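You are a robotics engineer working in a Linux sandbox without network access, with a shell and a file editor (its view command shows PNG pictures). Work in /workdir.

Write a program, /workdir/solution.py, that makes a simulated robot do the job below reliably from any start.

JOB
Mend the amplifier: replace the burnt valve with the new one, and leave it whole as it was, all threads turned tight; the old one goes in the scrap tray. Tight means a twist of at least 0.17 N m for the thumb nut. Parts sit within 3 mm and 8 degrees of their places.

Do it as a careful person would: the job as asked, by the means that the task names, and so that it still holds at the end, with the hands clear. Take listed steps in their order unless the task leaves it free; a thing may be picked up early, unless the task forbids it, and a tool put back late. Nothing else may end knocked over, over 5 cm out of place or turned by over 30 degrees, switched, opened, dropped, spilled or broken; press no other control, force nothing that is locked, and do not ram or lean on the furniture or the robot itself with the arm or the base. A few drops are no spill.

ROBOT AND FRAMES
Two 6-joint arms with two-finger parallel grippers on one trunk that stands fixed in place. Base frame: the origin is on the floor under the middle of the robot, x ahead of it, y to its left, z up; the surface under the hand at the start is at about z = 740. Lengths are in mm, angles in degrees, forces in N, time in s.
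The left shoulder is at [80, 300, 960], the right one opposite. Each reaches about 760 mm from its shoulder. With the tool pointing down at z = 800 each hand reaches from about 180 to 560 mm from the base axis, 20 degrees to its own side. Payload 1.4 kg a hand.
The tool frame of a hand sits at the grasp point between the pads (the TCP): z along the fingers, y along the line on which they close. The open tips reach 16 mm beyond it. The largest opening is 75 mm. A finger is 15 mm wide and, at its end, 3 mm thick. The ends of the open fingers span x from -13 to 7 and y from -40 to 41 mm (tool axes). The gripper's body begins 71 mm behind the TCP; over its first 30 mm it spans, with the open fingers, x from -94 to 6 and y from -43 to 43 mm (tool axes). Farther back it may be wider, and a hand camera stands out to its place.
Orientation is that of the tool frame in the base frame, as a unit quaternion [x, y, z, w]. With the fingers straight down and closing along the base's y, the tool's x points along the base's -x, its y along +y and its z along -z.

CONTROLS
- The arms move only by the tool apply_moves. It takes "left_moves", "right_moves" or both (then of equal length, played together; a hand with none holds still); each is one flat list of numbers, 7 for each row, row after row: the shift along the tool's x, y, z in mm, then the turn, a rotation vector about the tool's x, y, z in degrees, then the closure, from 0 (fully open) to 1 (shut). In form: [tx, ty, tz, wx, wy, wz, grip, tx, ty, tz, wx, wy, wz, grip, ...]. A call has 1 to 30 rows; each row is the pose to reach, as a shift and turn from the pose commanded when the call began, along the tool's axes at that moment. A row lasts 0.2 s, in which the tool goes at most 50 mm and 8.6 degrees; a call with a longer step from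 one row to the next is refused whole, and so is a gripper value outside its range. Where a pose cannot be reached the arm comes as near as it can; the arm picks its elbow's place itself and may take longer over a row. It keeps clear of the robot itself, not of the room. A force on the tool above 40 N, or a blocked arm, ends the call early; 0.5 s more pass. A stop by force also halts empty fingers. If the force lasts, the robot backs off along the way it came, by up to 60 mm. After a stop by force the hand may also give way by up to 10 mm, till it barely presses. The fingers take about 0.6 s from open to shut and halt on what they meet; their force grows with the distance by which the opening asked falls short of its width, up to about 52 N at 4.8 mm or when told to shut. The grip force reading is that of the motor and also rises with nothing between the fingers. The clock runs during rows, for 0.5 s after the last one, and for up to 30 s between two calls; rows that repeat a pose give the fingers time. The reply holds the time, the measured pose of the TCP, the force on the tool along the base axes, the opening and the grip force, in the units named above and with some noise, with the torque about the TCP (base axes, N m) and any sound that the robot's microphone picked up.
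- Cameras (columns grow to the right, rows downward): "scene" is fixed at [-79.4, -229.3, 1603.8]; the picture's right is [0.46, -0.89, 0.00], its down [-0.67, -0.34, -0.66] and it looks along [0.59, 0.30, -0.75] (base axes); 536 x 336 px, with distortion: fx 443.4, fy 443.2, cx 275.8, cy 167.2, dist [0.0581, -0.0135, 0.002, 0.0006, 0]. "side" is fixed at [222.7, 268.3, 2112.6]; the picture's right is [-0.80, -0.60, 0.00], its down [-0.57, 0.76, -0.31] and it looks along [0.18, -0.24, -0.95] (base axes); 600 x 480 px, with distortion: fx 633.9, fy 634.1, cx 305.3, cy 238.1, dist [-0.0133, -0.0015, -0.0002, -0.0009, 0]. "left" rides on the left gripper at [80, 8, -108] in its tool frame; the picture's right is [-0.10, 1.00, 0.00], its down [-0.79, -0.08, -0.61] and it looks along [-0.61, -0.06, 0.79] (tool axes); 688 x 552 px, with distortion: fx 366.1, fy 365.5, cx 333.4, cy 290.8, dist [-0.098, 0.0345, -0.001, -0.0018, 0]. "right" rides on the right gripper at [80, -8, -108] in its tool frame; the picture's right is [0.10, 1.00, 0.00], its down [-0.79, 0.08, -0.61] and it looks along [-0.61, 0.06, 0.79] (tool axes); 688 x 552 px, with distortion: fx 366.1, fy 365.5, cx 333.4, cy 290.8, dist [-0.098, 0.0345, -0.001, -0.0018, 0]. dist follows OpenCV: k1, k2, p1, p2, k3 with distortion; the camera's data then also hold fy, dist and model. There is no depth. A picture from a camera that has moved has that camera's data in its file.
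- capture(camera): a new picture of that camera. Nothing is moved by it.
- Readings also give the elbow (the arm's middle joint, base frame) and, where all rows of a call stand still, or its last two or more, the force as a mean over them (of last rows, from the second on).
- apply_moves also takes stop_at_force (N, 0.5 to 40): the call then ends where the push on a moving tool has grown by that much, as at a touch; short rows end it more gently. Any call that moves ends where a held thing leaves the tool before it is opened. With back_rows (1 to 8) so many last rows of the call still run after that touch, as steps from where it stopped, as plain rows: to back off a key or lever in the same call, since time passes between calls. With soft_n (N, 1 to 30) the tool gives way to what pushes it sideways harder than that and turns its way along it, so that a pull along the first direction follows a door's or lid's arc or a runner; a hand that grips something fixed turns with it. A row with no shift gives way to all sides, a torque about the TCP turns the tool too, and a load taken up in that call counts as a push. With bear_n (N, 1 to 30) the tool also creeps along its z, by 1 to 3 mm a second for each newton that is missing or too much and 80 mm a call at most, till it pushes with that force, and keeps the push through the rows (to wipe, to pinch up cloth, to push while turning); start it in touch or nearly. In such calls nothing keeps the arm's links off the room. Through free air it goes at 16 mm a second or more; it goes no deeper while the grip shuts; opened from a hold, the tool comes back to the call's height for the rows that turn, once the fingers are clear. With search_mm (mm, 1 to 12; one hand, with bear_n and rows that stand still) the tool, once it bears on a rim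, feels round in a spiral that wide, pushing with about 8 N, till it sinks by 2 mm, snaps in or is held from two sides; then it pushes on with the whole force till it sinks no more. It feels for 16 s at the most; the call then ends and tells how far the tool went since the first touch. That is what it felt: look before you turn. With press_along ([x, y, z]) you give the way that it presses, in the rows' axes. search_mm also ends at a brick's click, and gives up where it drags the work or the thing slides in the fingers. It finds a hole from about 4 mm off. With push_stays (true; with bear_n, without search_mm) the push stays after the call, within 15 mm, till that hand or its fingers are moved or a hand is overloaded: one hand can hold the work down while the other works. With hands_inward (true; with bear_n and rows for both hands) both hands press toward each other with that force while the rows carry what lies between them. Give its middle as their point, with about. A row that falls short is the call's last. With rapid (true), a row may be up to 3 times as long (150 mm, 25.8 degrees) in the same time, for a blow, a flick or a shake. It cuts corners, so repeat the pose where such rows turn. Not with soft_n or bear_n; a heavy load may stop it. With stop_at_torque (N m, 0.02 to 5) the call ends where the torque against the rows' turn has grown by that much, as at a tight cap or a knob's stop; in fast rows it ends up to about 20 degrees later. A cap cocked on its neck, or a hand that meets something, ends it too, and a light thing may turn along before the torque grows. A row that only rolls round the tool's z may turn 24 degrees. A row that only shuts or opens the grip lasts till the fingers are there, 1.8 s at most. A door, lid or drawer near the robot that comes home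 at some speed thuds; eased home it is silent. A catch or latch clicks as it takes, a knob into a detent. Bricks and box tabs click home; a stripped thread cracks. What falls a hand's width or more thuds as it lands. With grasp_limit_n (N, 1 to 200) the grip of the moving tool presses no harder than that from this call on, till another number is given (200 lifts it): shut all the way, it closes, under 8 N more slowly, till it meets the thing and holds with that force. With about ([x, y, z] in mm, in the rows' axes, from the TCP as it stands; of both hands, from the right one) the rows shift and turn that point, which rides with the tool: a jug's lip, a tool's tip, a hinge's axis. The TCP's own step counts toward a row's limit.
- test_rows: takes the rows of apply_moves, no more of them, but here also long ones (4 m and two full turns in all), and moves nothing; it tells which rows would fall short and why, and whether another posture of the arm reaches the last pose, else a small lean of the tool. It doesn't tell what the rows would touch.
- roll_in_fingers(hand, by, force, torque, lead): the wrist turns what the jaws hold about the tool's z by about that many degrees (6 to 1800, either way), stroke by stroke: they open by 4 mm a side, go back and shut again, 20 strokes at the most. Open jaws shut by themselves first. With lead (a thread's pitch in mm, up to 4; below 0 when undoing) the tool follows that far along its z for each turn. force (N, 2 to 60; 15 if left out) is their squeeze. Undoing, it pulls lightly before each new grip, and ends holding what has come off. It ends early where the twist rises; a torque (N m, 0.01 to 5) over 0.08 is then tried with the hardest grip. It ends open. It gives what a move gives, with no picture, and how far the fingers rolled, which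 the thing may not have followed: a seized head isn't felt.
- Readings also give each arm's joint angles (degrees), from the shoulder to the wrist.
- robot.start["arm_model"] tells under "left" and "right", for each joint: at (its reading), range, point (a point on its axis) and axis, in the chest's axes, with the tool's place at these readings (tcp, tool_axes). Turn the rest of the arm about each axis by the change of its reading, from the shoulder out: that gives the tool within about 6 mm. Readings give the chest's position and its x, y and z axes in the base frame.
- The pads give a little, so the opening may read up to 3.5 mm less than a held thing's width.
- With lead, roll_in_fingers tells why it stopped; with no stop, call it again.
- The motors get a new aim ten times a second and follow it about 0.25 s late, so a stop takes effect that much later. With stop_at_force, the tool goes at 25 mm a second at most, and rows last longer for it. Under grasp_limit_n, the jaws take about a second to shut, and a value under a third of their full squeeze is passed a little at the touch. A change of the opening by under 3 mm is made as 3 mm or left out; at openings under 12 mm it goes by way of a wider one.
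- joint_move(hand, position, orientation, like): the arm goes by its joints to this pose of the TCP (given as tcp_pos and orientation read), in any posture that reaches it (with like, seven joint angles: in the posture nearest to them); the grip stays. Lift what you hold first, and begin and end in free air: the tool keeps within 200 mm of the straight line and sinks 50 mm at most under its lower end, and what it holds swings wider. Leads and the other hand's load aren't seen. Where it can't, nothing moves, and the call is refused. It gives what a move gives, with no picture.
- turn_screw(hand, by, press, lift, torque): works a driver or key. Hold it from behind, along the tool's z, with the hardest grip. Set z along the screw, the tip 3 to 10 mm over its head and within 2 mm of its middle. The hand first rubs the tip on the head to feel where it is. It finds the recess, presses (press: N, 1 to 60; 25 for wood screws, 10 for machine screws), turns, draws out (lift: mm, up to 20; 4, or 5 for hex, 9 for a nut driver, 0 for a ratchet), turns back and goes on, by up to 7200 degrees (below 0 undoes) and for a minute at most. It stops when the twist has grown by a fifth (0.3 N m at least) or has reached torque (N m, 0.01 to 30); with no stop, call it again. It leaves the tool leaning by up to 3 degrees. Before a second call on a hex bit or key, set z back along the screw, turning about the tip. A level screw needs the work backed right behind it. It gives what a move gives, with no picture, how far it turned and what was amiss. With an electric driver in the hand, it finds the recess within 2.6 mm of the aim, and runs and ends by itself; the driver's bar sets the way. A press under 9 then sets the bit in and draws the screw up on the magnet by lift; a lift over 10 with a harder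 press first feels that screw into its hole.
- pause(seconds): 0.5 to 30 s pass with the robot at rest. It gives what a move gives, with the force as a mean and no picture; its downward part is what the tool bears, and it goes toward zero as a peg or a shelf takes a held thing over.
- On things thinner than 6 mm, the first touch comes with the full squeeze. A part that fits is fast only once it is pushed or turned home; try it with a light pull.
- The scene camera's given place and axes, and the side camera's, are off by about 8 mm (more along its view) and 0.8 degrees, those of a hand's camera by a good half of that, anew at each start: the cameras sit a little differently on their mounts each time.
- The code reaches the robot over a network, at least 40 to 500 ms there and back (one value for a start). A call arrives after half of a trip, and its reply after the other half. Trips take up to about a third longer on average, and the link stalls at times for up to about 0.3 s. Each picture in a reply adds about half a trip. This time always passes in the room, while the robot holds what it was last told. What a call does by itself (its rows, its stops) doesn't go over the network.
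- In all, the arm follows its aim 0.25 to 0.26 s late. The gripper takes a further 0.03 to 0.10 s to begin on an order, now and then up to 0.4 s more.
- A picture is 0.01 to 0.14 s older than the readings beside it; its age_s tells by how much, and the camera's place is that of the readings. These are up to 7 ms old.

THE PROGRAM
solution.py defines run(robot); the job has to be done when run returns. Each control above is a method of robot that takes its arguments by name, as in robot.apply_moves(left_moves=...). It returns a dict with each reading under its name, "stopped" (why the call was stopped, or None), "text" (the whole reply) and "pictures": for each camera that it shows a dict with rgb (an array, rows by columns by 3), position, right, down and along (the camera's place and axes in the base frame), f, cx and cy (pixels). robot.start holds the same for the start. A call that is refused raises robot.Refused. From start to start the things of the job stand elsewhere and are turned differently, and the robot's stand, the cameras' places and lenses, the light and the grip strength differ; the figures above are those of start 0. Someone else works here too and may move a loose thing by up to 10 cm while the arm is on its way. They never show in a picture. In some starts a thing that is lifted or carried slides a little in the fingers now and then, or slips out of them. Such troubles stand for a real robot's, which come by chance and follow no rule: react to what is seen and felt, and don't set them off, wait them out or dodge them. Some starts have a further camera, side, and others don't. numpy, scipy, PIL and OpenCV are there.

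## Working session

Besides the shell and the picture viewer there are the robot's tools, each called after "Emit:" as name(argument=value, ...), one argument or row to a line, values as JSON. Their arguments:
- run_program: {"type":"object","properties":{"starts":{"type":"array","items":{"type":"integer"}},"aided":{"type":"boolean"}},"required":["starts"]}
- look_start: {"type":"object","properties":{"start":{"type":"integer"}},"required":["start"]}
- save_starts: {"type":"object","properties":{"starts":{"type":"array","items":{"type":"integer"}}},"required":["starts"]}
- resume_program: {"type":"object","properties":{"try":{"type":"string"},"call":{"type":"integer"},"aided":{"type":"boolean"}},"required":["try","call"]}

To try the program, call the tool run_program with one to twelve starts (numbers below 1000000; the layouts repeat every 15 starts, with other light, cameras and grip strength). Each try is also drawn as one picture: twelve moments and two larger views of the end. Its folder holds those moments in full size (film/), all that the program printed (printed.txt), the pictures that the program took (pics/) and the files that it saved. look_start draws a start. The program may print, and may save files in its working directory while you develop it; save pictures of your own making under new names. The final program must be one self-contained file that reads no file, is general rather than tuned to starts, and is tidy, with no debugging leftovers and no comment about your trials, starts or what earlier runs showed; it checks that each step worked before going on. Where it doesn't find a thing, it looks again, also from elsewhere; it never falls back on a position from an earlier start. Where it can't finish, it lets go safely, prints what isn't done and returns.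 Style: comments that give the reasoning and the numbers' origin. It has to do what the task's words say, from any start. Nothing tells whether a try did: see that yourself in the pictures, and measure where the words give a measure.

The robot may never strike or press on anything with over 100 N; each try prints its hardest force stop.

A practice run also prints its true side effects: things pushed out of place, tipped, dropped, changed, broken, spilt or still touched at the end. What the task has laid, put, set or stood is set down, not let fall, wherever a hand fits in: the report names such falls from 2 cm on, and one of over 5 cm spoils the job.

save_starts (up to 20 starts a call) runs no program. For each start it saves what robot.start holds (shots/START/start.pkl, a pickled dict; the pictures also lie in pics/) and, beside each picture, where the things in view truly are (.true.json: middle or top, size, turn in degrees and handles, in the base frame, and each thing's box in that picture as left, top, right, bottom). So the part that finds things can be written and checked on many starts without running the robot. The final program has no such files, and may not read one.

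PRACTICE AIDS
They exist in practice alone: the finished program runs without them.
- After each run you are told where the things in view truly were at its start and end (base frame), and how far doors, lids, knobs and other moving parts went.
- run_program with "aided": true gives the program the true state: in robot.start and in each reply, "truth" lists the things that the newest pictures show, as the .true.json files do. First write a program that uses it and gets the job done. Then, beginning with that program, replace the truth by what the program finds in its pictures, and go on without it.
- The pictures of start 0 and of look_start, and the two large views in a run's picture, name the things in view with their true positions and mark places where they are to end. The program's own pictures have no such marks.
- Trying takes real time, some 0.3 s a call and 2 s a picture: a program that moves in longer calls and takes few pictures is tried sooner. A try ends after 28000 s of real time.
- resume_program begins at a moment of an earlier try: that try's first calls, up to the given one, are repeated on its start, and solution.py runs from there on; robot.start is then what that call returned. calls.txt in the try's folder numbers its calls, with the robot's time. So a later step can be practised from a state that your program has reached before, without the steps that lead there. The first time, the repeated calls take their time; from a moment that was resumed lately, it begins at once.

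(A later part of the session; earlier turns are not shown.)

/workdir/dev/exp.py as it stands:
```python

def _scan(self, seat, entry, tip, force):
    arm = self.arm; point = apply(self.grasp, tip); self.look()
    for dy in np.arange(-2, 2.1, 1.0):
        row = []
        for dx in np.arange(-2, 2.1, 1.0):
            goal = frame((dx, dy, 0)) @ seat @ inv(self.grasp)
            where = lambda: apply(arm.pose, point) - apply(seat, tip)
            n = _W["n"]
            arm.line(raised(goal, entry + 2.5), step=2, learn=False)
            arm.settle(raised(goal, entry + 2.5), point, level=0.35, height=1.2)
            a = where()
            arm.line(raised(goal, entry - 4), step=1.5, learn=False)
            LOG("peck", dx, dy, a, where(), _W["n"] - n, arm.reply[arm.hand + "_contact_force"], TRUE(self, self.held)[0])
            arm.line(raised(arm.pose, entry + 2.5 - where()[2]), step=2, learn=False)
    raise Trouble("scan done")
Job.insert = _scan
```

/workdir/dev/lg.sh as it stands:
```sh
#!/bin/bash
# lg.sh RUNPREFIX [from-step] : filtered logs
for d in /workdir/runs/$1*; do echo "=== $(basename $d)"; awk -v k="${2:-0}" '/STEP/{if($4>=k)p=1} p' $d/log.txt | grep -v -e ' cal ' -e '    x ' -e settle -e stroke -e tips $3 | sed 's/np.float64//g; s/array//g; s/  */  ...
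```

Emit:
resume_program(
  try="023_start3",
  call=301,
  aided=true,
)

```text
start 3: the program ran to its end; ended at 852 s after 52 calls; force stops 0; side effects: amp v2 is still touched; picture: runs/024_start3/film.png
truly, at the start (base frame, mm): valve cage middle [471.0, 130.0, 860.0], turned -90.0 degrees; preamp valve middle [471.0, 190.0, 821.0], turned -90.0 degrees; new valve middle [363.0, 336.0, 755.0], turned -65.0 degrees; rectifier valve middle [471.0, 70.0, 826.0], turned -90.0 degrees; thumb nut middle [471.0, 231.0, 897.0], turned -90.0 degrees; thumb nut middle [471.0, 29.0, 897.0], turned -90.0 degrees; burnt valve middle [471.0, 130.0, 831.0], turned -90.0 degrees; amp scrap top [587.0, 348.0, 744.0], turned -104.0 degrees; black bobbin middle [477.0, -364.0, 746.0], turned -90.0 degrees; cream bobbin middle [477.0, -246.0, 746.0], turned -90.0 degrees; amplifier volume knob middle [426.0, 120.0, 775.0], turned to -135.0 degrees (shut -135.0, open 135.0); amplifier chassis middle [503.0, 130.0, 822.0], turned -90.0 degrees; scrap tray middle [587.0, 348.0, 753.0], turned -104.0 degrees; brass base plate middle [490.0, -108.0, 760.0], turned -90.0 degrees; amplifier tone knob middle [426.0, 72.0, 775.0], turned to -135.0 degrees (shut -135.0, open 135.0); red bar magnet middle [559.0, -108.0, 752.0], turned -90.0 degrees
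truly, at the end (base frame, mm): valve cage middle [238.0, 210.0, 804.0], turned -90.0 degrees; preamp valve middle [471.0, 190.0, 821.0], turned -90.0 degrees; new valve middle [471.0, 130.0, 831.0], turned -90.0 degrees; rectifier valve middle [471.0, 70.0, 826.0], turned -90.0 degrees; thumb nut middle [543.0, 179.0, 865.0], turned -80.0 degrees; thumb nut middle [544.0, 225.0, 865.0], turned -151.0 degrees; burnt valve middle [601.0, 341.0, 759.0], turned -96.0 degrees; amp scrap top [587.0, 348.0, 744.0], turned -104.0 degrees; amplifier chassis middle [503.0, 130.0, 822.0], turned -90.0 degrees; amplifier volume knob middle [426.0, 120.0, 775.0], turned to -135.0 degrees (shut -135.0, open 135.0); amplifier tone knob middle [426.0, 72.0, 775.0], turned to -135.0 degrees (shut -135.0, open 135.0); cream bobbin middle [477.0, -246.0, 746.0], turned -90.0 degrees; black bobbin middle [477.0, -364.0, 746.0], turned -90.0 degrees; brass base plate middle [490.0, -108.0, 760.0], turned -90.0 degrees; scrap tray middle [587.0, 348.0, 753.0], turned -104.0 degrees; red bar magnet middle [559.0, -108.0, 752.0], turned -90.0 degrees
truly, parts that move: amplifier volume knob turns from -135 (shut) to 135 (open) degrees: -135 at the start, -135 to -135 on the way, -135 at the end; amplifier tone knob turns from -135 (shut) to 135 (open) degrees: -135 at the start, -135 to -135 on the way, -135 at the end
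the arm stopped: stopped in row 6 (left hand): the arm was blocked; the commanded pose is now the measured one
```

```bash
cd /workdir && W=230 dev/lg.sh 024 3
```

```text
=== 024_start3
[301 0s] STEP 8 fit call 301 real 0.05
[304 751s] match new valve (0.29, 100, ([-1.06, -1.69, 0.28, 0.04, -0.03, 0.19]), 3.1)
[304 751s] line 290 0.02 0.87
[307 762s] match new valve (0.28, 72, ([-0.49, 0.44, 0.01, -0.02, 0.02, 0.07]), 1.0)
[307 762s] line 190 0.34 0.4
[309 764s] match new valve (0.28, 48, ([-1.21, 0.74, 0.74, 0.01, 0.06, -0.05]), 2.5)
[309 764s] line 60 0.03 0.55
[309 764s] turn 179.93 120.0 0.85
[313 773s] match new valve (0.25, 60, ([ 0.74, -0.01, 0.01, -0.02, 0.04, 0. ]), 1.3)
[319 783s] grip new valve 27.8
[321 791s] lower [ 0.57 0.43 -0.51 0.24 -0.03 119.93] [-1.8, -0.3, 6.7] ([449.0, 311.0, 792.0], ([6.6, 6.8, 0. ]), 'tilt', 0, 0.1, 'yaw', -92.0, -149.4)
[327 800s] match new valve (0.3, 103, ([-0.71, 0.67, 0.06, 0.15, 0.05, -0.18]), 1.5)
[327 800s] line 56 1.07 0.93
[327 800s] line noted ([449.0, 310.0, 792.0], ([ 7.9, 5.6, -0.6]), 'tilt', 0, 0.2, 'yaw', -92.0, -92.6)
[327 800s] hold new valve 0.95 (([ 0.7 , -3.29, 63.53]), ([-0.04, 0.17, -0.98]))
[331 807s] match new valve (0.27, 59, ([ 1.6 , -0.24, 0.14, 0.01, -0.03, 0. ]), 1.5)
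[334 813s] grip new valve 27.6
[336 816s] match new valve (0.46, 69, ([ 0.52, 0.06, 2.6 , -0.25, 2.01, 0. ]), 0.8)
[336 816s] truth ([447.0, 310.0, 813.0], ([ 6.1, 6.1, -1.8]), 'tilt', 0, 0.3, 'yaw', -92.0, -92.6)
[340 826s] match new valve (0.34, 52, ([ 0.43, 0.09, 2.08, -0.27, 1.66, -0.01]), 0.7)
[340 826s] truth ([472.0, 130.0, 853.0], ([ 8.9, 8.3, -1.6]), 'tilt', 0, 0.3, 'yaw', -90.0, -90.8)
[340 826s] line 359 1.51 0.98
[340 826s] line noted ([472.0, 130.0, 853.0], ([ 8.9, 8.3, -1.6]), 'tilt', 0, 0.3, 'yaw', -90.0, -90.8)
[340 826s] match chassis (0.32, 293, ([ 0.37, -0.31, 0.35, -0.05, -0.08, 0.06]), 0.8)
[346 838s] peck [0. 0.] [-0.32 0.28 14.54] [-0.31 0.07 10.92] [-1.12 0.41 2.73] ([471.0, 130.0, 832.0], ([ 9. , 7.6, -2.1]), 'tilt', 0, 0.2, 'yaw', -90.0, -90.6)
[347 840s] push 5 [-1.27 0.4 1.66 0.22 0.19 0.21] [-0.2, 0.6, 9.6] 27.6 ([471.0, 130.0, 832.0], ([ 9.2, 7.6, -1. ]), 'tilt', 0, 0.2, 'yaw', -90.0, -90.6)
[348 842s] push 9 [-1.48 0.37 0.79 0.24 0.24 0.19] [0.7, -0.2, 13.3] 27.6 ([471.0, 130.0, 832.0], ([ 9.3, 7.7, -0.1]), 'tilt', 0, 0.3, 'yaw', -90.0, -90.6)
[349 844s] push 13 [-1.92 0.37 -0.14 0.25 0.28 0.17] [0.6, 0.3, 17.7] 27.6 ([471.0, 130.0, 832.0], ([9.8, 7.7, 0.8]), 'tilt', 0, 0.3, 'yaw', -90.0, -90.6)
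[350 846s] push 17 [-2.86 0.49 -2.28 0.27 0.33 0.14] [0.7, 1.0, 22.6] 27.6 ([471.0, 130.0, 832.0], ([10.7, 7.6, 2.9]), 'tilt', 0, 0.3, 'yaw', -90.0, -90.6)
[351 848s] TEXT apply_moves ['heard: snap']
[351 848s] push 21 [-4.25 0.94 -4.21 0.32 0.52 0.13] [-0.4, 1.3, 25.5] 27.6 ([471.0, 130.0, 831.0], ([11.9, 7.1, 3.9]), 'tilt', 0, 0.5, 'yaw', -90.0, -90.6)
[352 850s] push 25 [-5.75 1.41 -8.33 0.41 0.83 0.13] [0.3, 0.7, 27.7] 27.6 ([471.0, 130.0, 831.0], ([13.3, 6.7, 8. ]), 'tilt', 0, 0.8, 'yaw', -90.0, -90.7)
[353 852s] TEXT apply_moves ['stops so far: 1', 'stopped in row 6 (left hand): the arm was blocked; the commanded pose is now the measured one']
[353 852s] TROUBLE the arm stopped: stopped in row 6 (left hand): the arm was blocked; the commanded pose is now the measured one ['fit_valve', 'push', 'rise', 'line', 'follow', 'run_joints', 'send']
[353 852s] real time 41.63
```

```bash
cd /workdir; ls; wc -l src/*.py; cat build.py; cat dev/wrap.py
```

```text
build.py
dev
off
pics
runs
shots
solution.py
src
start0
v
  163 src/10_geometry.py
  312 src/20_vision.py
  327 src/30_arm.py
  104 src/40_parts.py
  520 src/50_job.py
  204 src/55_valves.py
  132 src/60_nuts.py
    5 src/80_steps.py
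    6 src/90_run.py
 1773 total
"""build.py [RUN K [LAST]] -> dev solution.py (restoring RUN's state before step K; RUN '-' = none); build.py final ; build.py off RUN K -> offline replay in /workdir/off"""
import sys,glob,ast,os,shutil,pickle
src=''.join(open(f).read() for f in sorted(glob.glob('/workdir/src/*.py')))
a=sys.argv[1:]
def dev(rep,k,last=99): return src+(open('/workdir/dev/exp.py').read() if os.environ.get('EXP') else '')+open('/workdir/dev/wrap.py').read().replace('REPLAY',repr(rep)).replace('UPTO',repr(k)).replace('LAST',str(last))
if a[:1]==['final']:
    lines=src.split('\n');drop=set()
    for n in ast.walk(ast.parse(src)):
        if isinstance(n,ast.Expr) and isinstance(n.value,ast.Call) and getattr(n.value.func,'id','') in('LOG','SHOW'): drop|=set(range(n.lineno-1,n.end_lineno))
    out='\n'.join(l for i,l in enumerate(lines) if i not in drop);ast.parse(out);assert 'TRUTH' not in out and 'TRUE(' not in out
    open('/workdir/solution.py','w').write(out)
elif a[:1]==['off']:
    shutil.rmtree('/workdir/off',ignore_errors=True);os.makedirs('/workdir/off');os.chdir('/workdir/off')
    open('off.py','w').write(dev(a[1],a[2] if a[2:] else 0));import runpy;runpy.run_path('off.py')['run'](None)
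else:
    rep=a[0] if a and a[0]!='-' else None
    open('/workdir/solution.py','w').write(dev(rep,a[1] if a else 0,int(a[2]) if a[2:] else 99))
    for r,k in zip(rep.split(','),a[1].split(',')*20) if rep else []: print('resume',r,'call',pickle.load(open('/workdir/runs/%s/state_%s.pkl'%(r,k),'rb'))['n'])
open('/workdir/dev/sol.py','w').write(dev(None,0))


# ======== development wrapper
import pickle as _pk, os as _os, time as _time, traceback as _tb
np.set_printoptions(precision=2, suppress=True, linewidth=200)
_W = dict(n=0, quiet=False, t=0, f=None, shown=0, truth=None)
def LOG(*a):
    if _W["f"] is None: _W["f"] = open("log.txt", "w")
    a = [round(float(x), 2) if isinstance(x, (float, np.floating)) else x for x in a]
    print("[%d %.0fs]" % (_W["n"], _W["t"]), *a, file=_W["f"], flush=True)
def TRUTH(name):
    return [t for t in _W["truth"] or [] if name in t["name"]]
def TRUE(job, thing):
    """truth minus belief of a thing's centre, and both tilts"""
    name, centre = {"cage": ("valve cage", (0, 0, 860)), "nut": ("thumb nut", (0, 0, 7))}.get(thing.name, (thing.name, (0, 0, 32)))
    pose = job.arm.pose @ job.grasp if job.held is thing else thing.pose
    ts = [t for t in _W["truth"] or [] if name in t["name"] and "centre" in t]
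    if not ts: return None
    t = min(ts, key=lambda t: norm(t["centre"] - apply(pose, centre)))
    return t["centre"], (t["centre"] - apply(pose, centre)).round(1), "tilt", t.get("tilt"), round(between(pose[:3, 2], UP), 1), "yaw", t["yaw"], round(bearing(pose[:2, 0]), 1)
def SHOW(tag, view, found, *more):
    im = cv2.LUT(view.rgb[..., ::-1].copy(), (255 * (np.arange(256) / 255) ** .7).astype(np.uint8))
    cv2.drawContours(im, cv2.findContours(view.hidden, cv2.RETR_LIST, cv2.CHAIN_APPROX_SIMPLE)[0], -1, (120, 60, 0), 1)
    for f in (found,) + more:
        if f:
            for p, w, s in zip(view.project(apply(f.motion, f.outline.points)), f.weights, f.seen):
                if s: cv2.circle(im, tuple(np.int32(p * 16)), 10, (0, 255, 0) if w > .25 else (255, 0, 255), -1, cv2.LINE_AA, 4)
    _os.makedirs("dbg", exist_ok=True); _W["shown"] += 1
    if found:
        px = view.project(apply(found.motion, found.outline.points)); c = (px.min(0) + px.max(0)) / 2; h = max((px.max(0) - px.min(0)).max() / 2 + 25, 60); k = 230 / h
        z = cv2.warpAffine(cv2.LUT(view.rgb[..., ::-1].copy(), (255 * (np.arange(256) / 255) ** .7).astype(np.uint8)), np.array([[k, 0, (h - c[0]) * k], [0, k, (h - c[1]) * k]]), (460, 460), flags=cv2.INTER_CUBIC)
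        for p, w, s in zip((px - c + h) * k, found.weights, found.seen):
            if s: cv2.circle(z, tuple(np.int32(p * 16)), 16, (0, 255, 0) if w > .25 else (255, 0, 255), -1, cv2.LINE_AA, 4)
        cv2.putText(z, "%d %s %.2f" % (_W["n"], tag, found.quality), (3, 14), 0, .5, (0, 255, 255)); cv2.imwrite("dbg/z%04d_%03d.jpg" % (_W["n"], _W["shown"]), z, [1, 93])
    cv2.imwrite("dbg/%04d_%03d_%s.jpg" % (_W["n"], _W["shown"], tag), im, [1, 93])
class _Done(BaseException): pass
class _Robot:
    def __init__(s, robot, replay=None):
        s.robot, s.log = robot, []
        s.old = _pk.load(open("/workdir/runs/%s/log.pkl" % replay, "rb")) if replay else None
        s.start = s.old["start"] if replay else robot.start
        s.Refused = robot.Refused if robot else RuntimeError
        _W["truth"] = s.start.get("truth")
    def __getattr__(s, name):
        def call(**kw):
            _W["n"] += 1
            if s.robot is None:
                if _W["n"] > len(s.old["log"]): raise _Done()
                e = s.old["log"][_W["n"] - 1]
                if e["name"] != name: LOG("replay differs", e["name"], name); raise _Done()
                r = e["r"]
            else:
                try: r = getattr(s.robot, name)(**kw)
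                except s.Refused as x: r = dict(refused=str(x))
            s.log.append(dict(name=name, kw=kw, r=r))
            if "refused" in r: LOG("REFUSED", name, r["refused"]); raise s.Refused(r["refused"])
            _W["t"] = r.get("time", _W["t"]); _W["truth"] = r.get("truth", _W["truth"])
            x = [l for l in r["text"].split("\n") if not l.startswith(("left_", "right_", "chest", "time", "taken")) and "joints allow" not in l]
            if x: LOG("  TEXT", name, x)
            return r
        return call
def _freeze(job):
    seen = {}
    def f(x):
        if isinstance(x, (Arm, Thing)):
            if id(x) not in seen:
                seen[id(x)] = None
                seen[id(x)] = (type(x).__name__, {k: f(v) for k, v in x.__dict__.items() if k not in ("robot", "fixed_edges")})
            return ("@", id(x))
        if isinstance(x, list): return [f(v) for v in x]
        if isinstance(x, dict): return {k: f(v) for k, v in x.items() if k != "pictures"}
        return x
    return dict(job=f({k: v for k, v in job.__dict__.items() if k != "robot"}), seen=seen, n=_W["n"])
def _thaw(job, st):
    objs = {i: Arm(job.robot, d["hand"]) if c == "Arm" else Thing(d["name"], d["pose"]) for i, (c, d) in st["seen"].items()}
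    def f(x):
        if isinstance(x, tuple) and len(x) == 2 and isinstance(x[0], str) and x[0] == "@": return objs[x[1]]
        if isinstance(x, list): return [f(v) for v in x]
        if isinstance(x, dict): return {k: f(v) for k, v in x.items()}
        return x
    for i, (c, d) in st["seen"].items(): objs[i].__dict__.update({k: f(v) for k, v in d.items() if c == "Arm" or k not in MODELS[d["name"]]})
    job.__dict__.update(f(st["job"])); _W["n"] = st["n"]
_run, _steps, _look = run, Job.steps, Job.look
def _save(job, tag):
    _pk.dump(dict(_freeze(job), k=_W["k"]), open("state_%s.pkl" % tag, "wb"))
def _marked_look(job):
    if "k" in _W: _save(job, "c%d" % _W["n"])
    return _look(job)
Job.look = _marked_look
def run(robot, replay=REPLAY, first=UPTO):
    if replay and "," in replay:
        i = [x.split("_")[1] for x in replay.split(",")].index(_os.path.basename(_os.getcwd()).split("_")[1])
        replay, first = replay.split(",")[i], (str(first).split(",") * 20)[i]
    r = _Robot(robot, replay); t = _time.time()
    def steps(job):
        def marked(k, name, step):
            def go():
                _W["k"] = k
                if k not in done:
                    done.add(k); _save(job, k); LOG("STEP", k, name, "call", _W["n"], "real", _time.time() - t)
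                try: step()
                except Trouble as x: LOG("TROUBLE", x, [f.name for f in _tb.extract_tb(x.__traceback__)][1:]); raise
            return name, go
        begin = 0
        if replay and str(first) != "0":
            st = _pk.load(open("/workdir/runs/%s/state_%s.pkl" % (replay, first), "rb"))
            _thaw(job, st); r.log = r.old["log"][:_W["n"]]; begin = st["k"] if "k" in st else int(first)
            _W["truth"] = r.log[-1]["r"].get("truth")
        done = set()
        return [marked(k, *s) for k, s in enumerate(_steps(job))][begin:LAST]
    Job.steps = steps
    try: _run(r)
    except _Done: LOG("replay ends")
    except Trouble as x: print(x)
    except Exception: LOG(_tb.format_exc()); print(_tb.format_exc()[-600:])
    finally:
        LOG("real time", _time.time() - t)
        if robot: _pk.dump(dict(start=r.start, log=r.log), open("log.pkl", "wb"))
```

```bash
cd /workdir; cat src/10_geometry.py src/20_vision.py
```

```text
"""Replace the amplifier's burnt valve.  Lengths in mm, angles in degrees, forces in N."""
import cv2
import numpy as np
from numpy.linalg import inv, norm
from scipy.spatial.transform import Rotation

TABLE = 740.0
UP = np.array([0.0, 0.0, 1.0])


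class Trouble(Exception):
    """A step did not work out."""


# ---------------------------------------------------------------- frames

def rot(x=0.0, y=0.0, z=0.0):
    """Rotation matrix of a rotation vector."""
    return cv2.Rodrigues(np.radians([float(x), float(y), float(z)]))[0]


def rotvec(R):
    return Rotation.from_matrix(R[..., :3, :3]).as_rotvec(degrees=True)


def frame(p=(0, 0, 0), R=None):
    T = np.eye(4)
    T[:3, 3] = p
    if R is not None:
        T[:3, :3] = R
    return T


def placed(x, y, yaw, z=0.0):
    return frame((x, y, z), rot(z=yaw))


def apply(T, points):
    return np.asarray(points, float) @ T[:3, :3].T + T[:3, 3]


def unit(v):
    return v / np.maximum(norm(v, axis=-1, keepdims=True), 1e-9)


def wrap(angle):
    return (angle + 180) % 360 - 180


def bearing(v):
    return float(np.degrees(np.arctan2(v[1], v[0])))


def heading(angle):
    return np.array([np.cos(np.radians(angle)), np.sin(np.radians(angle)), 0.0])


def between(a, b):
    """Angle between two directions."""
    return float(np.degrees(np.arccos(np.clip(unit(a) @ unit(b), -1, 1))))


def motion(x, pivot):
    """Rigid motion: a turn by x[3:] about the pivot, then a shift by x[:3]."""
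    R = rot(*x[3:])
    return frame(pivot - R @ pivot + x[:3], R)


def motion_of(M, pivot):
    return np.r_[apply(M, pivot) - pivot, rotvec(M)]


def raised(T, dz):
    return frame(dz * UP) @ T


def blend(T0, T1, count):
    """Poses on the straight way from T0 to T1, without T0."""
    turn = rotvec(T1 @ inv(T0))
    return [frame(T0[:3, 3] + s * (T1[:3, 3] - T0[:3, 3]), rot(*(s * turn)) @ T0[:3, :3])
            for s in np.arange(1, count + 1) / count]


def attitude(yaw, pitch, lean=0.0):
    """Tool axes.  With all three zero the fingers point down and the camera is behind them (-x);
    pitch swings the fingers forward about their closing line, lean swings them sideways."""
    return rot(z=yaw) @ rot(x=lean) @ rot(y=-pitch) @ np.diag([-1.0, 1.0, -1.0])


def tool_at(place, R, point=(0, 0, 0)):
    """The tool's pose that brings the given point of it to a place."""
    return frame(place - R @ point, R)


# ---------------------------------------------------------------- kinematics
# The chain of robot.start["arm_model"] with the upper arm upright and the forearm level, both arms
# counted the same way round: base yaw, shoulder, elbow, wrist pitch, wrist yaw, roll.

SIDE = {"left": 1, "right": -1}
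LINKS = np.array([[0, 0, 0], [20, 0, 0], [0, 0, 264], [245, 0, 60], [74, 0, 0], [0, 0, 0]], float)
AXES = (2, 1, 1, 1, 2, 0)
FLANGE = frame((166.3, 0, -44), rot(y=90))
LOW = np.array([-148, -88, -88, -88, -88, -118.0])
HIGH = np.array([148, 118, 85, 88, 88, 118.0])


def shoulder(hand):
    return np.array([60.0, 300.0 * SIDE[hand], 960.0])


def chain(hand, q):
    """Frames of the six joints and the tool, for one or many sets of joint angles."""
    q = np.radians(q)
    T = np.broadcast_to(frame(shoulder(hand)), q.shape[:-1] + (4, 4))
    frames = []
    for j, axis in enumerate(AXES):
        step = np.array(np.broadcast_to(frame(LINKS[j]), T.shape))
        a, b = (axis + 1) % 3, (axis + 2) % 3
        step[..., a, a] = step[..., b, b] = np.cos(q[..., j])
        step[..., b, a] = np.sin(q[..., j])
        step[..., a, b] = -step[..., b, a]
        T = T @ step
        frames.append(T)
    return np.stack(frames + [T @ FLANGE], -3)


def forward(hand, q):
    return chain(hand, q)[..., 6, :, :]


def inverse(hand, T):
    """Elbow-up joint angles of one or many tool poses; NaN beyond the arm's length."""
    F = np.asarray(T) @ inv(FLANGE)
    wrist = F[..., :3, 3] - shoulder(hand)
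    yaw = np.arctan2(wrist[..., 1], wrist[..., 0])
    out = np.stack([np.cos(yaw), np.sin(yaw), 0 * yaw], -1)
    across = np.stack([-np.sin(yaw), np.cos(yaw), 0 * yaw], -1)
    along = F[..., :3, 0]
    swing = np.arcsin(np.clip((along * across).sum(-1), -1, 1))
    dip = (np.arctan2(-along[..., 2], (along * out).sum(-1)) + np.pi / 2) % (2 * np.pi) - np.pi / 2
    r = (wrist * out).sum(-1) - LINKS[1, 0] - LINKS[4, 0] * np.cos(dip)
    h = wrist[..., 2] + LINKS[4, 0] * np.sin(dip)
    a, b, d = norm(LINKS[2]), norm(LINKS[3]), np.hypot(r, h)
    with np.errstate(invalid="ignore"):
        upper = np.pi / 2 - np.arctan2(h, r) - np.arccos((a * a + d * d - b * b) / (2 * a * d))
        elbow = np.arcsin((a * a + b * b - d * d) / (2 * a * b)) + np.arctan2(LINKS[3, 2], LINKS[3, 0])
    normal = out * np.sin(dip)[..., None] + UP * np.cos(dip)[..., None]
    roll = np.arctan2((F[..., :3, 1] * normal).sum(-1), (F[..., :3, 2] * normal).sum(-1))
    return np.degrees(np.stack([yaw, upper, elbow, dip - upper - elbow, swing, roll], -1))


def slack(q):
    """Degrees left to the nearest joint limit.  The elbow is straight at -76 degrees; from -62 on
    small corrections of the tool would need large ones of the joints, so that counts as a limit."""
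    left = np.minimum(np.minimum(q - LOW, HIGH - q).min(-1), q[..., 2] + 62)
    return np.nan_to_num(left, nan=-99.0)


def tool_slopes(hand, q, point=(0, 0, 0)):
    """Columns: shift of a point of the tool and the tool's turn, for one degree of each joint."""
    F = chain(hand, q)
    axes = F[np.arange(6), :3, AXES]
    return np.c_[np.radians(np.cross(axes, apply(F[6], point) - F[:6, :3, 3])), axes].T

# ---------------------------------------------------------------- edge fitting
# Things are modelled as boxes and cylinders.  Their visible edges are projected into a picture and
# moved till they lie on colour steps of the expected kind.

# Typical RGB of each material's top and side faces; only the ratios between them are used.
COLOURS = {
    "table": ((160, 108, 62), (160, 108, 62)), "red": ((100, 48, 48), (85, 42, 32)),
    "dark": ((60, 56, 54), (44, 36, 32)), "cream": ((165, 145, 110), (165, 145, 110)),
    "brass": ((160, 122, 45), (105, 68, 20)), "steel": ((170, 160, 150), (110, 95, 85)),
    "slot": ((28, 20, 18), (28, 20, 18)), "white": ((190, 180, 165), (150, 135, 120)),
    "ply": ((190, 150, 90), (125, 90, 45)), "hole": ((100, 70, 35), (100, 70, 35)),
    "glass": ((110, 92, 76), (110, 92, 76)),
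    "black": ((45, 41, 39), (45, 41, 39)), "bore": ((60, 40, 12), (60, 40, 12)),
}


def features(rgb):
    """Log brightness, red over green, green over blue: their steps don't depend on light or cast."""
    r, g, b = np.moveaxis(np.log(np.asarray(rgb, np.float32) + 12), -1, 0)
    return np.stack([0.3 * (r + g), 1.6 * (r - g), 1.2 * (g - b)], -1)


def face_steps():
    """The step of the features across an edge between any two faces.  Cameras blur hue more than
    brightness, so only half of the change in hue shows at the edge itself."""
    faces = np.reshape(list(COLOURS.values()), (-1, 3)).astype(float)
    middle, change = (faces[:, None] + faces) / 2, faces[:, None] - faces
    light = change @ (0.3, 0.59, 0.11)
    change = light[..., None] + 0.5 * (change - light[..., None])
    return 5 * (features(middle + change / 10) - features(middle - change / 10))


FACE_STEPS = face_steps()
FACE_INDEX = {name: 2 * i for i, name in enumerate(COLOURS)}


class View:
    """A picture with its camera; pose is the camera's frame (right, down, along)."""

    def __init__(self, picture):
        self.rgb = picture["rgb"]
        self.height, self.width = self.rgb.shape[:2]
        self.K = np.array([[picture["f"], 0, picture["cx"]],
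                           [0, picture.get("fy", picture["f"]), picture["cy"]], [0, 0, 1]])
        self.dist = np.array(picture.get("dist", np.zeros(5)), float)
        u, _, v = np.linalg.svd(np.c_[picture["right"], picture["down"], picture["along"]])
        self.pose = frame(picture["position"], u @ v)
        self.hidden = np.zeros((self.height, self.width), np.uint8)
        self.smooth = cv2.GaussianBlur(self.rgb.astype(np.float32), (0, 0), 0.7)
        self.features = features(self.smooth)
        self.slopes = {}

    @property
    def eye(self):
        return self.pose[:3, 3]

    def project(self, points):
        c = apply(inv(self.pose), points)
        x, y = np.moveaxis(c[..., :2] / np.maximum(c[..., 2:], 1e-3), -1, 0)
        k1, k2, p1, p2, k3 = self.dist
        r = np.minimum(x * x + y * y, 2.2)    # the lens polynomial only holds inside the picture
        g = 1 + r * (k1 + r * (k2 + r * k3))
        u = x * g + 2 * p1 * x * y + p2 * (r + 2 * x * x)
        v = y * g + p1 * (r + 2 * y * y) + 2 * p2 * x * y
        return np.stack([self.K[0, 0] * u + self.K[0, 2], self.K[1, 1] * v + self.K[1, 2]], -1)

    def rays(self, pixels):
        n = cv2.undistortPointsIter(np.reshape(pixels, (-1, 1, 2)).astype(float), self.K, self.dist,
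                                    None, None, (cv2.TERM_CRITERIA_COUNT, 20, 0)).reshape(-1, 2)
        return unit(np.c_[n, np.ones(len(n))] @ self.pose[:3, :3].T)

    def at_height(self, pixels, z):
        d = self.rays(pixels)
        return self.eye + d * ((z - self.eye[2]) / np.minimum(d[:, 2:], -1e-3))

    def sample(self, image, pixels, outside=0):
        p = np.atleast_3d(pixels).astype(np.float32) if pixels.ndim == 3 else pixels[None].astype(np.float32)
        how = cv2.INTER_NEAREST if image.dtype == np.uint8 else cv2.INTER_LINEAR
        got = cv2.remap(image, p[..., 0], p[..., 1], how, borderValue=outside)
        return got if pixels.ndim == 3 else got[0]

    def shows(self, pixels):
        """Which pixels are inside the picture and not covered by the hand."""
        return self.sample(self.hidden, pixels, 1) == 0

    def slope_table(self, blur):
        """Direction of the colour gradient at each pixel, blurred and flattened, with an empty border."""
        if not self.slopes:
            soft = cv2.GaussianBlur(self.features, (0, 0), 1.0)
            g = np.concatenate([cv2.Sobel(soft, cv2.CV_32F, 1, 0), cv2.Sobel(soft, cv2.CV_32F, 0, 1)], 2) / 8
            g /= np.sqrt((g * g).sum(2, keepdims=True) + 0.035 ** 2)    # wood grain stays below 0.035
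            g[self.hidden > 0] = 0
            self.slopes[0] = g
        if blur not in self.slopes:
            soft = cv2.GaussianBlur(self.slopes[0], (0, 0), blur)
            self.slopes[blur] = np.pad(soft, ((1, 1), (1, 1), (0, 0))).reshape(-1, 6)
        return self.slopes[blur]

    def edge_score(self, pixels, expected, blur):
        """How well each set of pixels lies on gradients like the expected ones."""
        u, v = np.moveaxis(np.clip(pixels + 1.5, 0, (self.width + 1, self.height + 1)).astype(np.int32), -1, 0)
        return np.einsum("zpk,pk->z", self.slope_table(blur).take(v * (self.width + 2) + u, 0), expected)


class Body:
    """A rigid thing.  Solids are (material, box) with box = (x0, x1, y0, y1, z0, z1) or (material,
    cylinder) with cylinder = (x, y, radius, z0, z1).  Material None only hides what lies behind."""

    def __init__(self, solids, pose=None, step=3.0):
        self.solids, self.step = solids, step
        self.pose = np.eye(4) if pose is None else pose
        parts = [part for k, (material, size) in enumerate(solids) if material for part in self.rims(k, size)]
        self.fixed_edges = parts

    def rims(self, k, size):
        if len(size) == 5:
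            x, y, r, z0, z1 = size
            a = np.linspace(0, 2 * np.pi, max(10, int(9 * r / self.step)), endpoint=False)
            for z in (z0, z1) if z1 - z0 > 1 else (z1,):
                yield k, np.c_[x + r * np.cos(a), y + r * np.sin(a), z + 0 * a], np.c_[-np.sin(a), np.cos(a), 0 * a]
            return
        spans = np.reshape(size, (3, 2))
        faces = [s if s[1] - s[0] > 1 else s[1:] for s in spans]
        for a, (lo, hi) in enumerate(spans):
            if hi - lo > 5:
                t = np.linspace(lo + 2.5, hi - 2.5, max(1, int((hi - lo - 2) / self.step)))
                for u in faces[(a + 1) % 3]:
                    for v in faces[(a + 2) % 3]:
                        yield k, np.roll(np.c_[t, u + 0 * t, v + 0 * t], a, 1), np.tile(np.eye(3)[a], (len(t), 1))

    def edges(self, eye):
        """Points, directions, solids and radii of curvature of all edges, with the cylinders'
        outlines as seen from the eye."""
        ex, ey, _ = apply(inv(self.pose), eye)
        parts = [(*part, 0) for part in self.fixed_edges]
        for k, (material, size) in enumerate(self.solids):
            if material and len(size) == 5 and size[4] - size[3] > 4:
                x, y, r, z0, z1 = size
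                z = np.arange(z0 + 1.5, z1 - 1, 0.7 * self.step)
                half = np.degrees(np.arccos(r / max(np.hypot(ex - x, ey - y), r)))
                for angle in bearing((ex - x, ey - y)) + np.array([-half, half]):
                    parts.append((k, (x, y, 0) + r * heading(angle) + z[:, None] * UP, np.tile(UP, (len(z), 1)), r))
        solid, points, directions, radius = zip(*parts)
        counts = [len(p) for p in points]
        return (apply(self.pose, np.vstack(points)), np.vstack(directions) @ self.pose[:3, :3].T,
                np.repeat(solid, counts), np.repeat(radius, counts))

    def intercept(self, eye, rays, depth, face):
        """Shorten depth, and note the face, where a ray meets this body first."""
        o, d = apply(inv(self.pose), eye), rays @ self.pose[:3, :3]
        d = np.where(np.abs(d) < 1e-9, 1e-9, d)
        for material, size in self.solids:
            if len(size) == 6:
                t = np.sort((np.reshape(size, (3, 2)) - o[:, None]) / d[:, :, None], 2)
                enter, leave, cap = t[:, :, 0].max(1), t[:, :, 1].min(1), t[:, 2, 0]
            else:
                c = o[:2] - size[:2]
                a, b = (d[:, :2] ** 2).sum(1), d[:, :2] @ c
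                root = np.sqrt(np.maximum(b * b - a * (c @ c - size[2] ** 2), 0))
                cap, end = np.sort((np.array(size[3:]) - o[2]) / d[:, 2:], 1).T
                enter, leave = np.maximum((-b - root) / a, cap), np.minimum((-b + root) / a, end)
            hit = (enter < leave) & (enter > 0) & (enter < depth)
            depth[hit] = enter[hit]
            face[hit] = FACE_INDEX[material] + (cap < enter)[hit] if material else -1


def cast(bodies, eye, rays):
    """Distance to, and face index of, what each ray meets first; the table if nothing else."""
    depth = np.where(rays[:, 2] < -0.02, (TABLE - eye[2]) / np.minimum(rays[:, 2], -0.02), 5000.0)
    face = np.zeros(len(rays), int)
    for body in bodies:
        body.intercept(eye, rays, depth, face)
    return depth, face


class Outline:
    """The visible edge points of some bodies, with the normal and the colour step of each.
    aloft: what lies behind them need not be the table, it may as well be pale or dark."""

    def __init__(self, view, bodies, others=(), border=0, aloft=False):
        found = [body.edges(view.eye) for body in bodies]
        points, tangents, solid, radius = (np.concatenate(part) for part in zip(*found))
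        body = np.concatenate([np.full(len(part[0]), i) for i, part in enumerate(found)])
        rays, distance = unit(points - view.eye), norm(points - view.eye, axis=1)
        across = np.cross(rays, tangents)
        aside = unit(across) * 1.5 / view.K[0, 0]
        (t1, f1), (t2, f2) = (cast([*bodies, *others], view.eye, unit(rays + s * aside)) for s in (1, -1))
        step = FACE_STEPS[f1, f2]
        pixels = view.project(points)
        # A ray that passes just inside a round outline meets the surface well before that outline.
        inside = 1.5 * distance / view.K[0, 0]
        nearer = 1.5 + 3 * inside + np.sqrt(2 * radius * inside) / np.maximum(norm(across, axis=1), 0.25)
        keep = ((np.abs(np.minimum(t1, t2) - distance) < nearer)
                & (f1 >= 0) & (f2 >= 0) & (norm(step, axis=1) > 0.05) & (norm(across, axis=1) > 0.25)
                & (rays @ view.pose[:3, 2] > 0.4) & (pixels > 3 - border).all(1)
                & (pixels < np.array([view.width, view.height]) - 4 + border).all(1))
        self.points, self.steps, pixels = points[keep], unit(step[keep]), pixels[keep]
        self.body, self.solid = body[keep], solid[keep]
        self.rivals = []
        for face in (FACE_INDEX["white"], FACE_INDEX["black"]) if aloft else ():
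            rival = FACE_STEPS[np.where(f1, f1, face), np.where(f2, f2, face)][keep]
            self.rivals.append(unit(rival) * (norm(rival, axis=1, keepdims=True) > 0.2))
        along = unit(view.project(self.points + 0.2 * tangents[keep]) - pixels)
        self.normals = along[:, ::-1] * (-1, 1)
        side = view.project(self.points + 0.2 * unit(across[keep])) - pixels
        self.normals *= np.sign((side * self.normals).sum(1))[:, None]

    def gradients(self):
        return (self.normals[:, :, None] * self.steps[:, None, :]).reshape(-1, 6).astype(np.float32)


def pixel_jacobian(view, points, pivot):
    here = view.project(points)
    return np.stack([view.project(apply(motion(d, pivot), points)) - here for d in 0.02 * np.eye(6)], -1) / 0.02


def rough_guesses(view, outline, spread, pivot):
    """The few best of some thousand random motions, narrowed down on ever sharper gradients."""
    rng = np.random.default_rng(0)
    some = rng.permutation(len(outline.points))[:260]
    pixels, expected = view.project(outline.points[some]), outline.gradients()[some]
    J = pixel_jacobian(view, outline.points[some], pivot) @ spread
    across = np.einsum("pi,pik->pk", outline.normals[some], J)
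    metric = across.T @ across / len(across)    # z @ metric @ z: mean square shift of the edges in pixels
    size = spread.shape[1]
    guesses = rng.normal(size=(2400, size)) * rng.choice([0.5, 1, 1, 1], (2400, 1))
    for blur, reach, keep in ((4, 4, 40), (4, 2.5, 30), (2, 1.5, 20), (2, 1, 12), (1, 0.6, 4)):
        moved = pixels + (guesses @ J.reshape(-1, size).T).reshape(len(guesses), -1, 2)
        ranked = guesses[np.argsort(-view.edge_score(moved, expected, blur))[:600]]
        best = []
        while len(ranked) and len(best) < keep:
            best.append(ranked[0])
            d = ranked - ranked[0]
            ranked = ranked[((d @ metric) * d).sum(1) > max(1.3 * reach, 2.5) ** 2]
        jitter = np.linalg.cholesky(inv(metric / reach ** 2 + 4 * np.eye(size)))
        guesses = np.vstack([best, np.repeat(best, 35, 0) + rng.normal(size=(35 * len(best), size)) @ jitter.T])
    return best


def edge_candidates(view, pixels, outline, reach):
    """Along each normal: where the picture's edges lie (pixels) and how like the expected step they are."""
    t = np.arange(-reach - 1, reach + 1.01, 0.5)
    line = pixels[:, None] + t[None, :, None] * outline.normals[:, None]
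    along = 1.2 * (outline.normals[:, ::-1] * (-1, 1))[:, None]
    colour, plain = (sum(view.sample(image, line + s * along) for s in (-1, 0, 1)) / 3
                     for image in (view.features, view.smooth))
    seen = view.shows(line).all(1) & view.shows(line[:, [0, -1]] + 2 * along).all(1)
    step = (colour[:, 2:] - colour[:, :-2])[:, 1:-1]
    size = norm(step, axis=2) + 1e-6
    cosine = np.einsum("ptk,rpk->rpt", step, [outline.steps, *outline.rivals]).max(0) / size
    likeness = np.clip(cosine, 0, 1) ** 2 * np.minimum(size / 0.06, 1)
    # The place comes from the plain values, as the logarithm would pull it to the dark side.
    slope = norm(plain[:, 2:] - plain[:, :-2], axis=2)
    a, b, c = slope[:, :-2], slope[:, 1:-1], slope[:, 2:]
    peak = (b > a) & (b >= c) & (size > 0.018) & seen[:, None]
    place = t[2:-2] + 0.25 * peak * (a - c) / np.minimum(a - 2 * b + c, -1e-6)
    return place, peak * likeness * np.sqrt(b / (b.max(1, keepdims=True) + 1e-6)), seen


class Fit:
    """Robust least squares for the motion spread @ z (z of unit variance) of an outline."""

    # Edges are found to half a pixel, but some eight neighbouring points share each error.
    VARIANCE = 0.5 ** 2 * 8

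    def __init__(self, view, outline, spread, pivot, z, reaches):
        rows = np.arange(len(outline.points))
        for reach in reaches:
            points = apply(motion(spread @ z, pivot), outline.points)
            place, likeness, self.seen = edge_candidates(view, view.project(points), outline, reach)
            full = np.einsum("pi,pik->pk", outline.normals, pixel_jacobian(view, points, pivot))
            J, dz = full @ spread, np.zeros(len(z))
            for width in np.maximum(reach * np.array([0.5, 0.35, 0.25, 0.2, 0.2]), 0.6):
                weights = likeness / (1 + ((place - (J @ dz)[:, None]) / width) ** 2) ** 2
                pick = weights.argmax(1)
                self.weights, target = weights[rows, pick], place[rows, pick]
                A = J.T * self.weights / self.VARIANCE
                dz = np.linalg.solve(A @ J + np.eye(len(z)), A @ target - z)
            z = z + dz
        self.z, self.outline, self.residuals = z, outline, target - J @ dz
        self.information = (full.T * self.weights) @ full / self.VARIANCE
        self.motion = motion(spread @ z, pivot)
        moved = view.project(apply(self.motion, outline.points)) - view.project(outline.points)
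        self.shift = float(np.sqrt(np.mean((moved * outline.normals).sum(1) ** 2)))    # of the edges, in pixels
        self.support = float(self.weights.sum())
        self.quality = self.support / max(int(self.seen.sum()), 12)


def fit(view, bodies, spread, pivot, others=(), aloft=False):
    """The motion that lays the bodies on the picture, or None if they are out of view.
    spread: six deviations (shift, turn about the pivot) or a root of their covariance."""
    spread = np.diag(spread) if np.ndim(spread) == 1 else spread
    spread, pivot = spread[:, spread.any(0)].astype(float), np.array(pivot, float)
    outline = Outline(view, bodies, others, 30, aloft)
    if len(outline.points) < 8:
        return None
    guesses = rough_guesses(view, outline, spread, pivot) + [np.zeros(spread.shape[1])]
    best = max((Fit(view, outline, spread, pivot, z, (5, 2.5)) for z in guesses),
               key=lambda f: f.support - 0.5 * f.z @ f.z)
    # What is visible, and where cylinders have their outline, has changed with the motion.
    before = [body.pose for body in bodies]
    for body in bodies:
        body.pose = best.motion @ body.pose
    outline = Outline(view, bodies, others, 0, aloft)
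    for body, pose in zip(bodies, before):
        body.pose = pose
    if len(outline.points) < 8:
        return None
    outline.points = apply(inv(best.motion), outline.points)
    return Fit(view, outline, spread, pivot, best.z, (3, 2))
```

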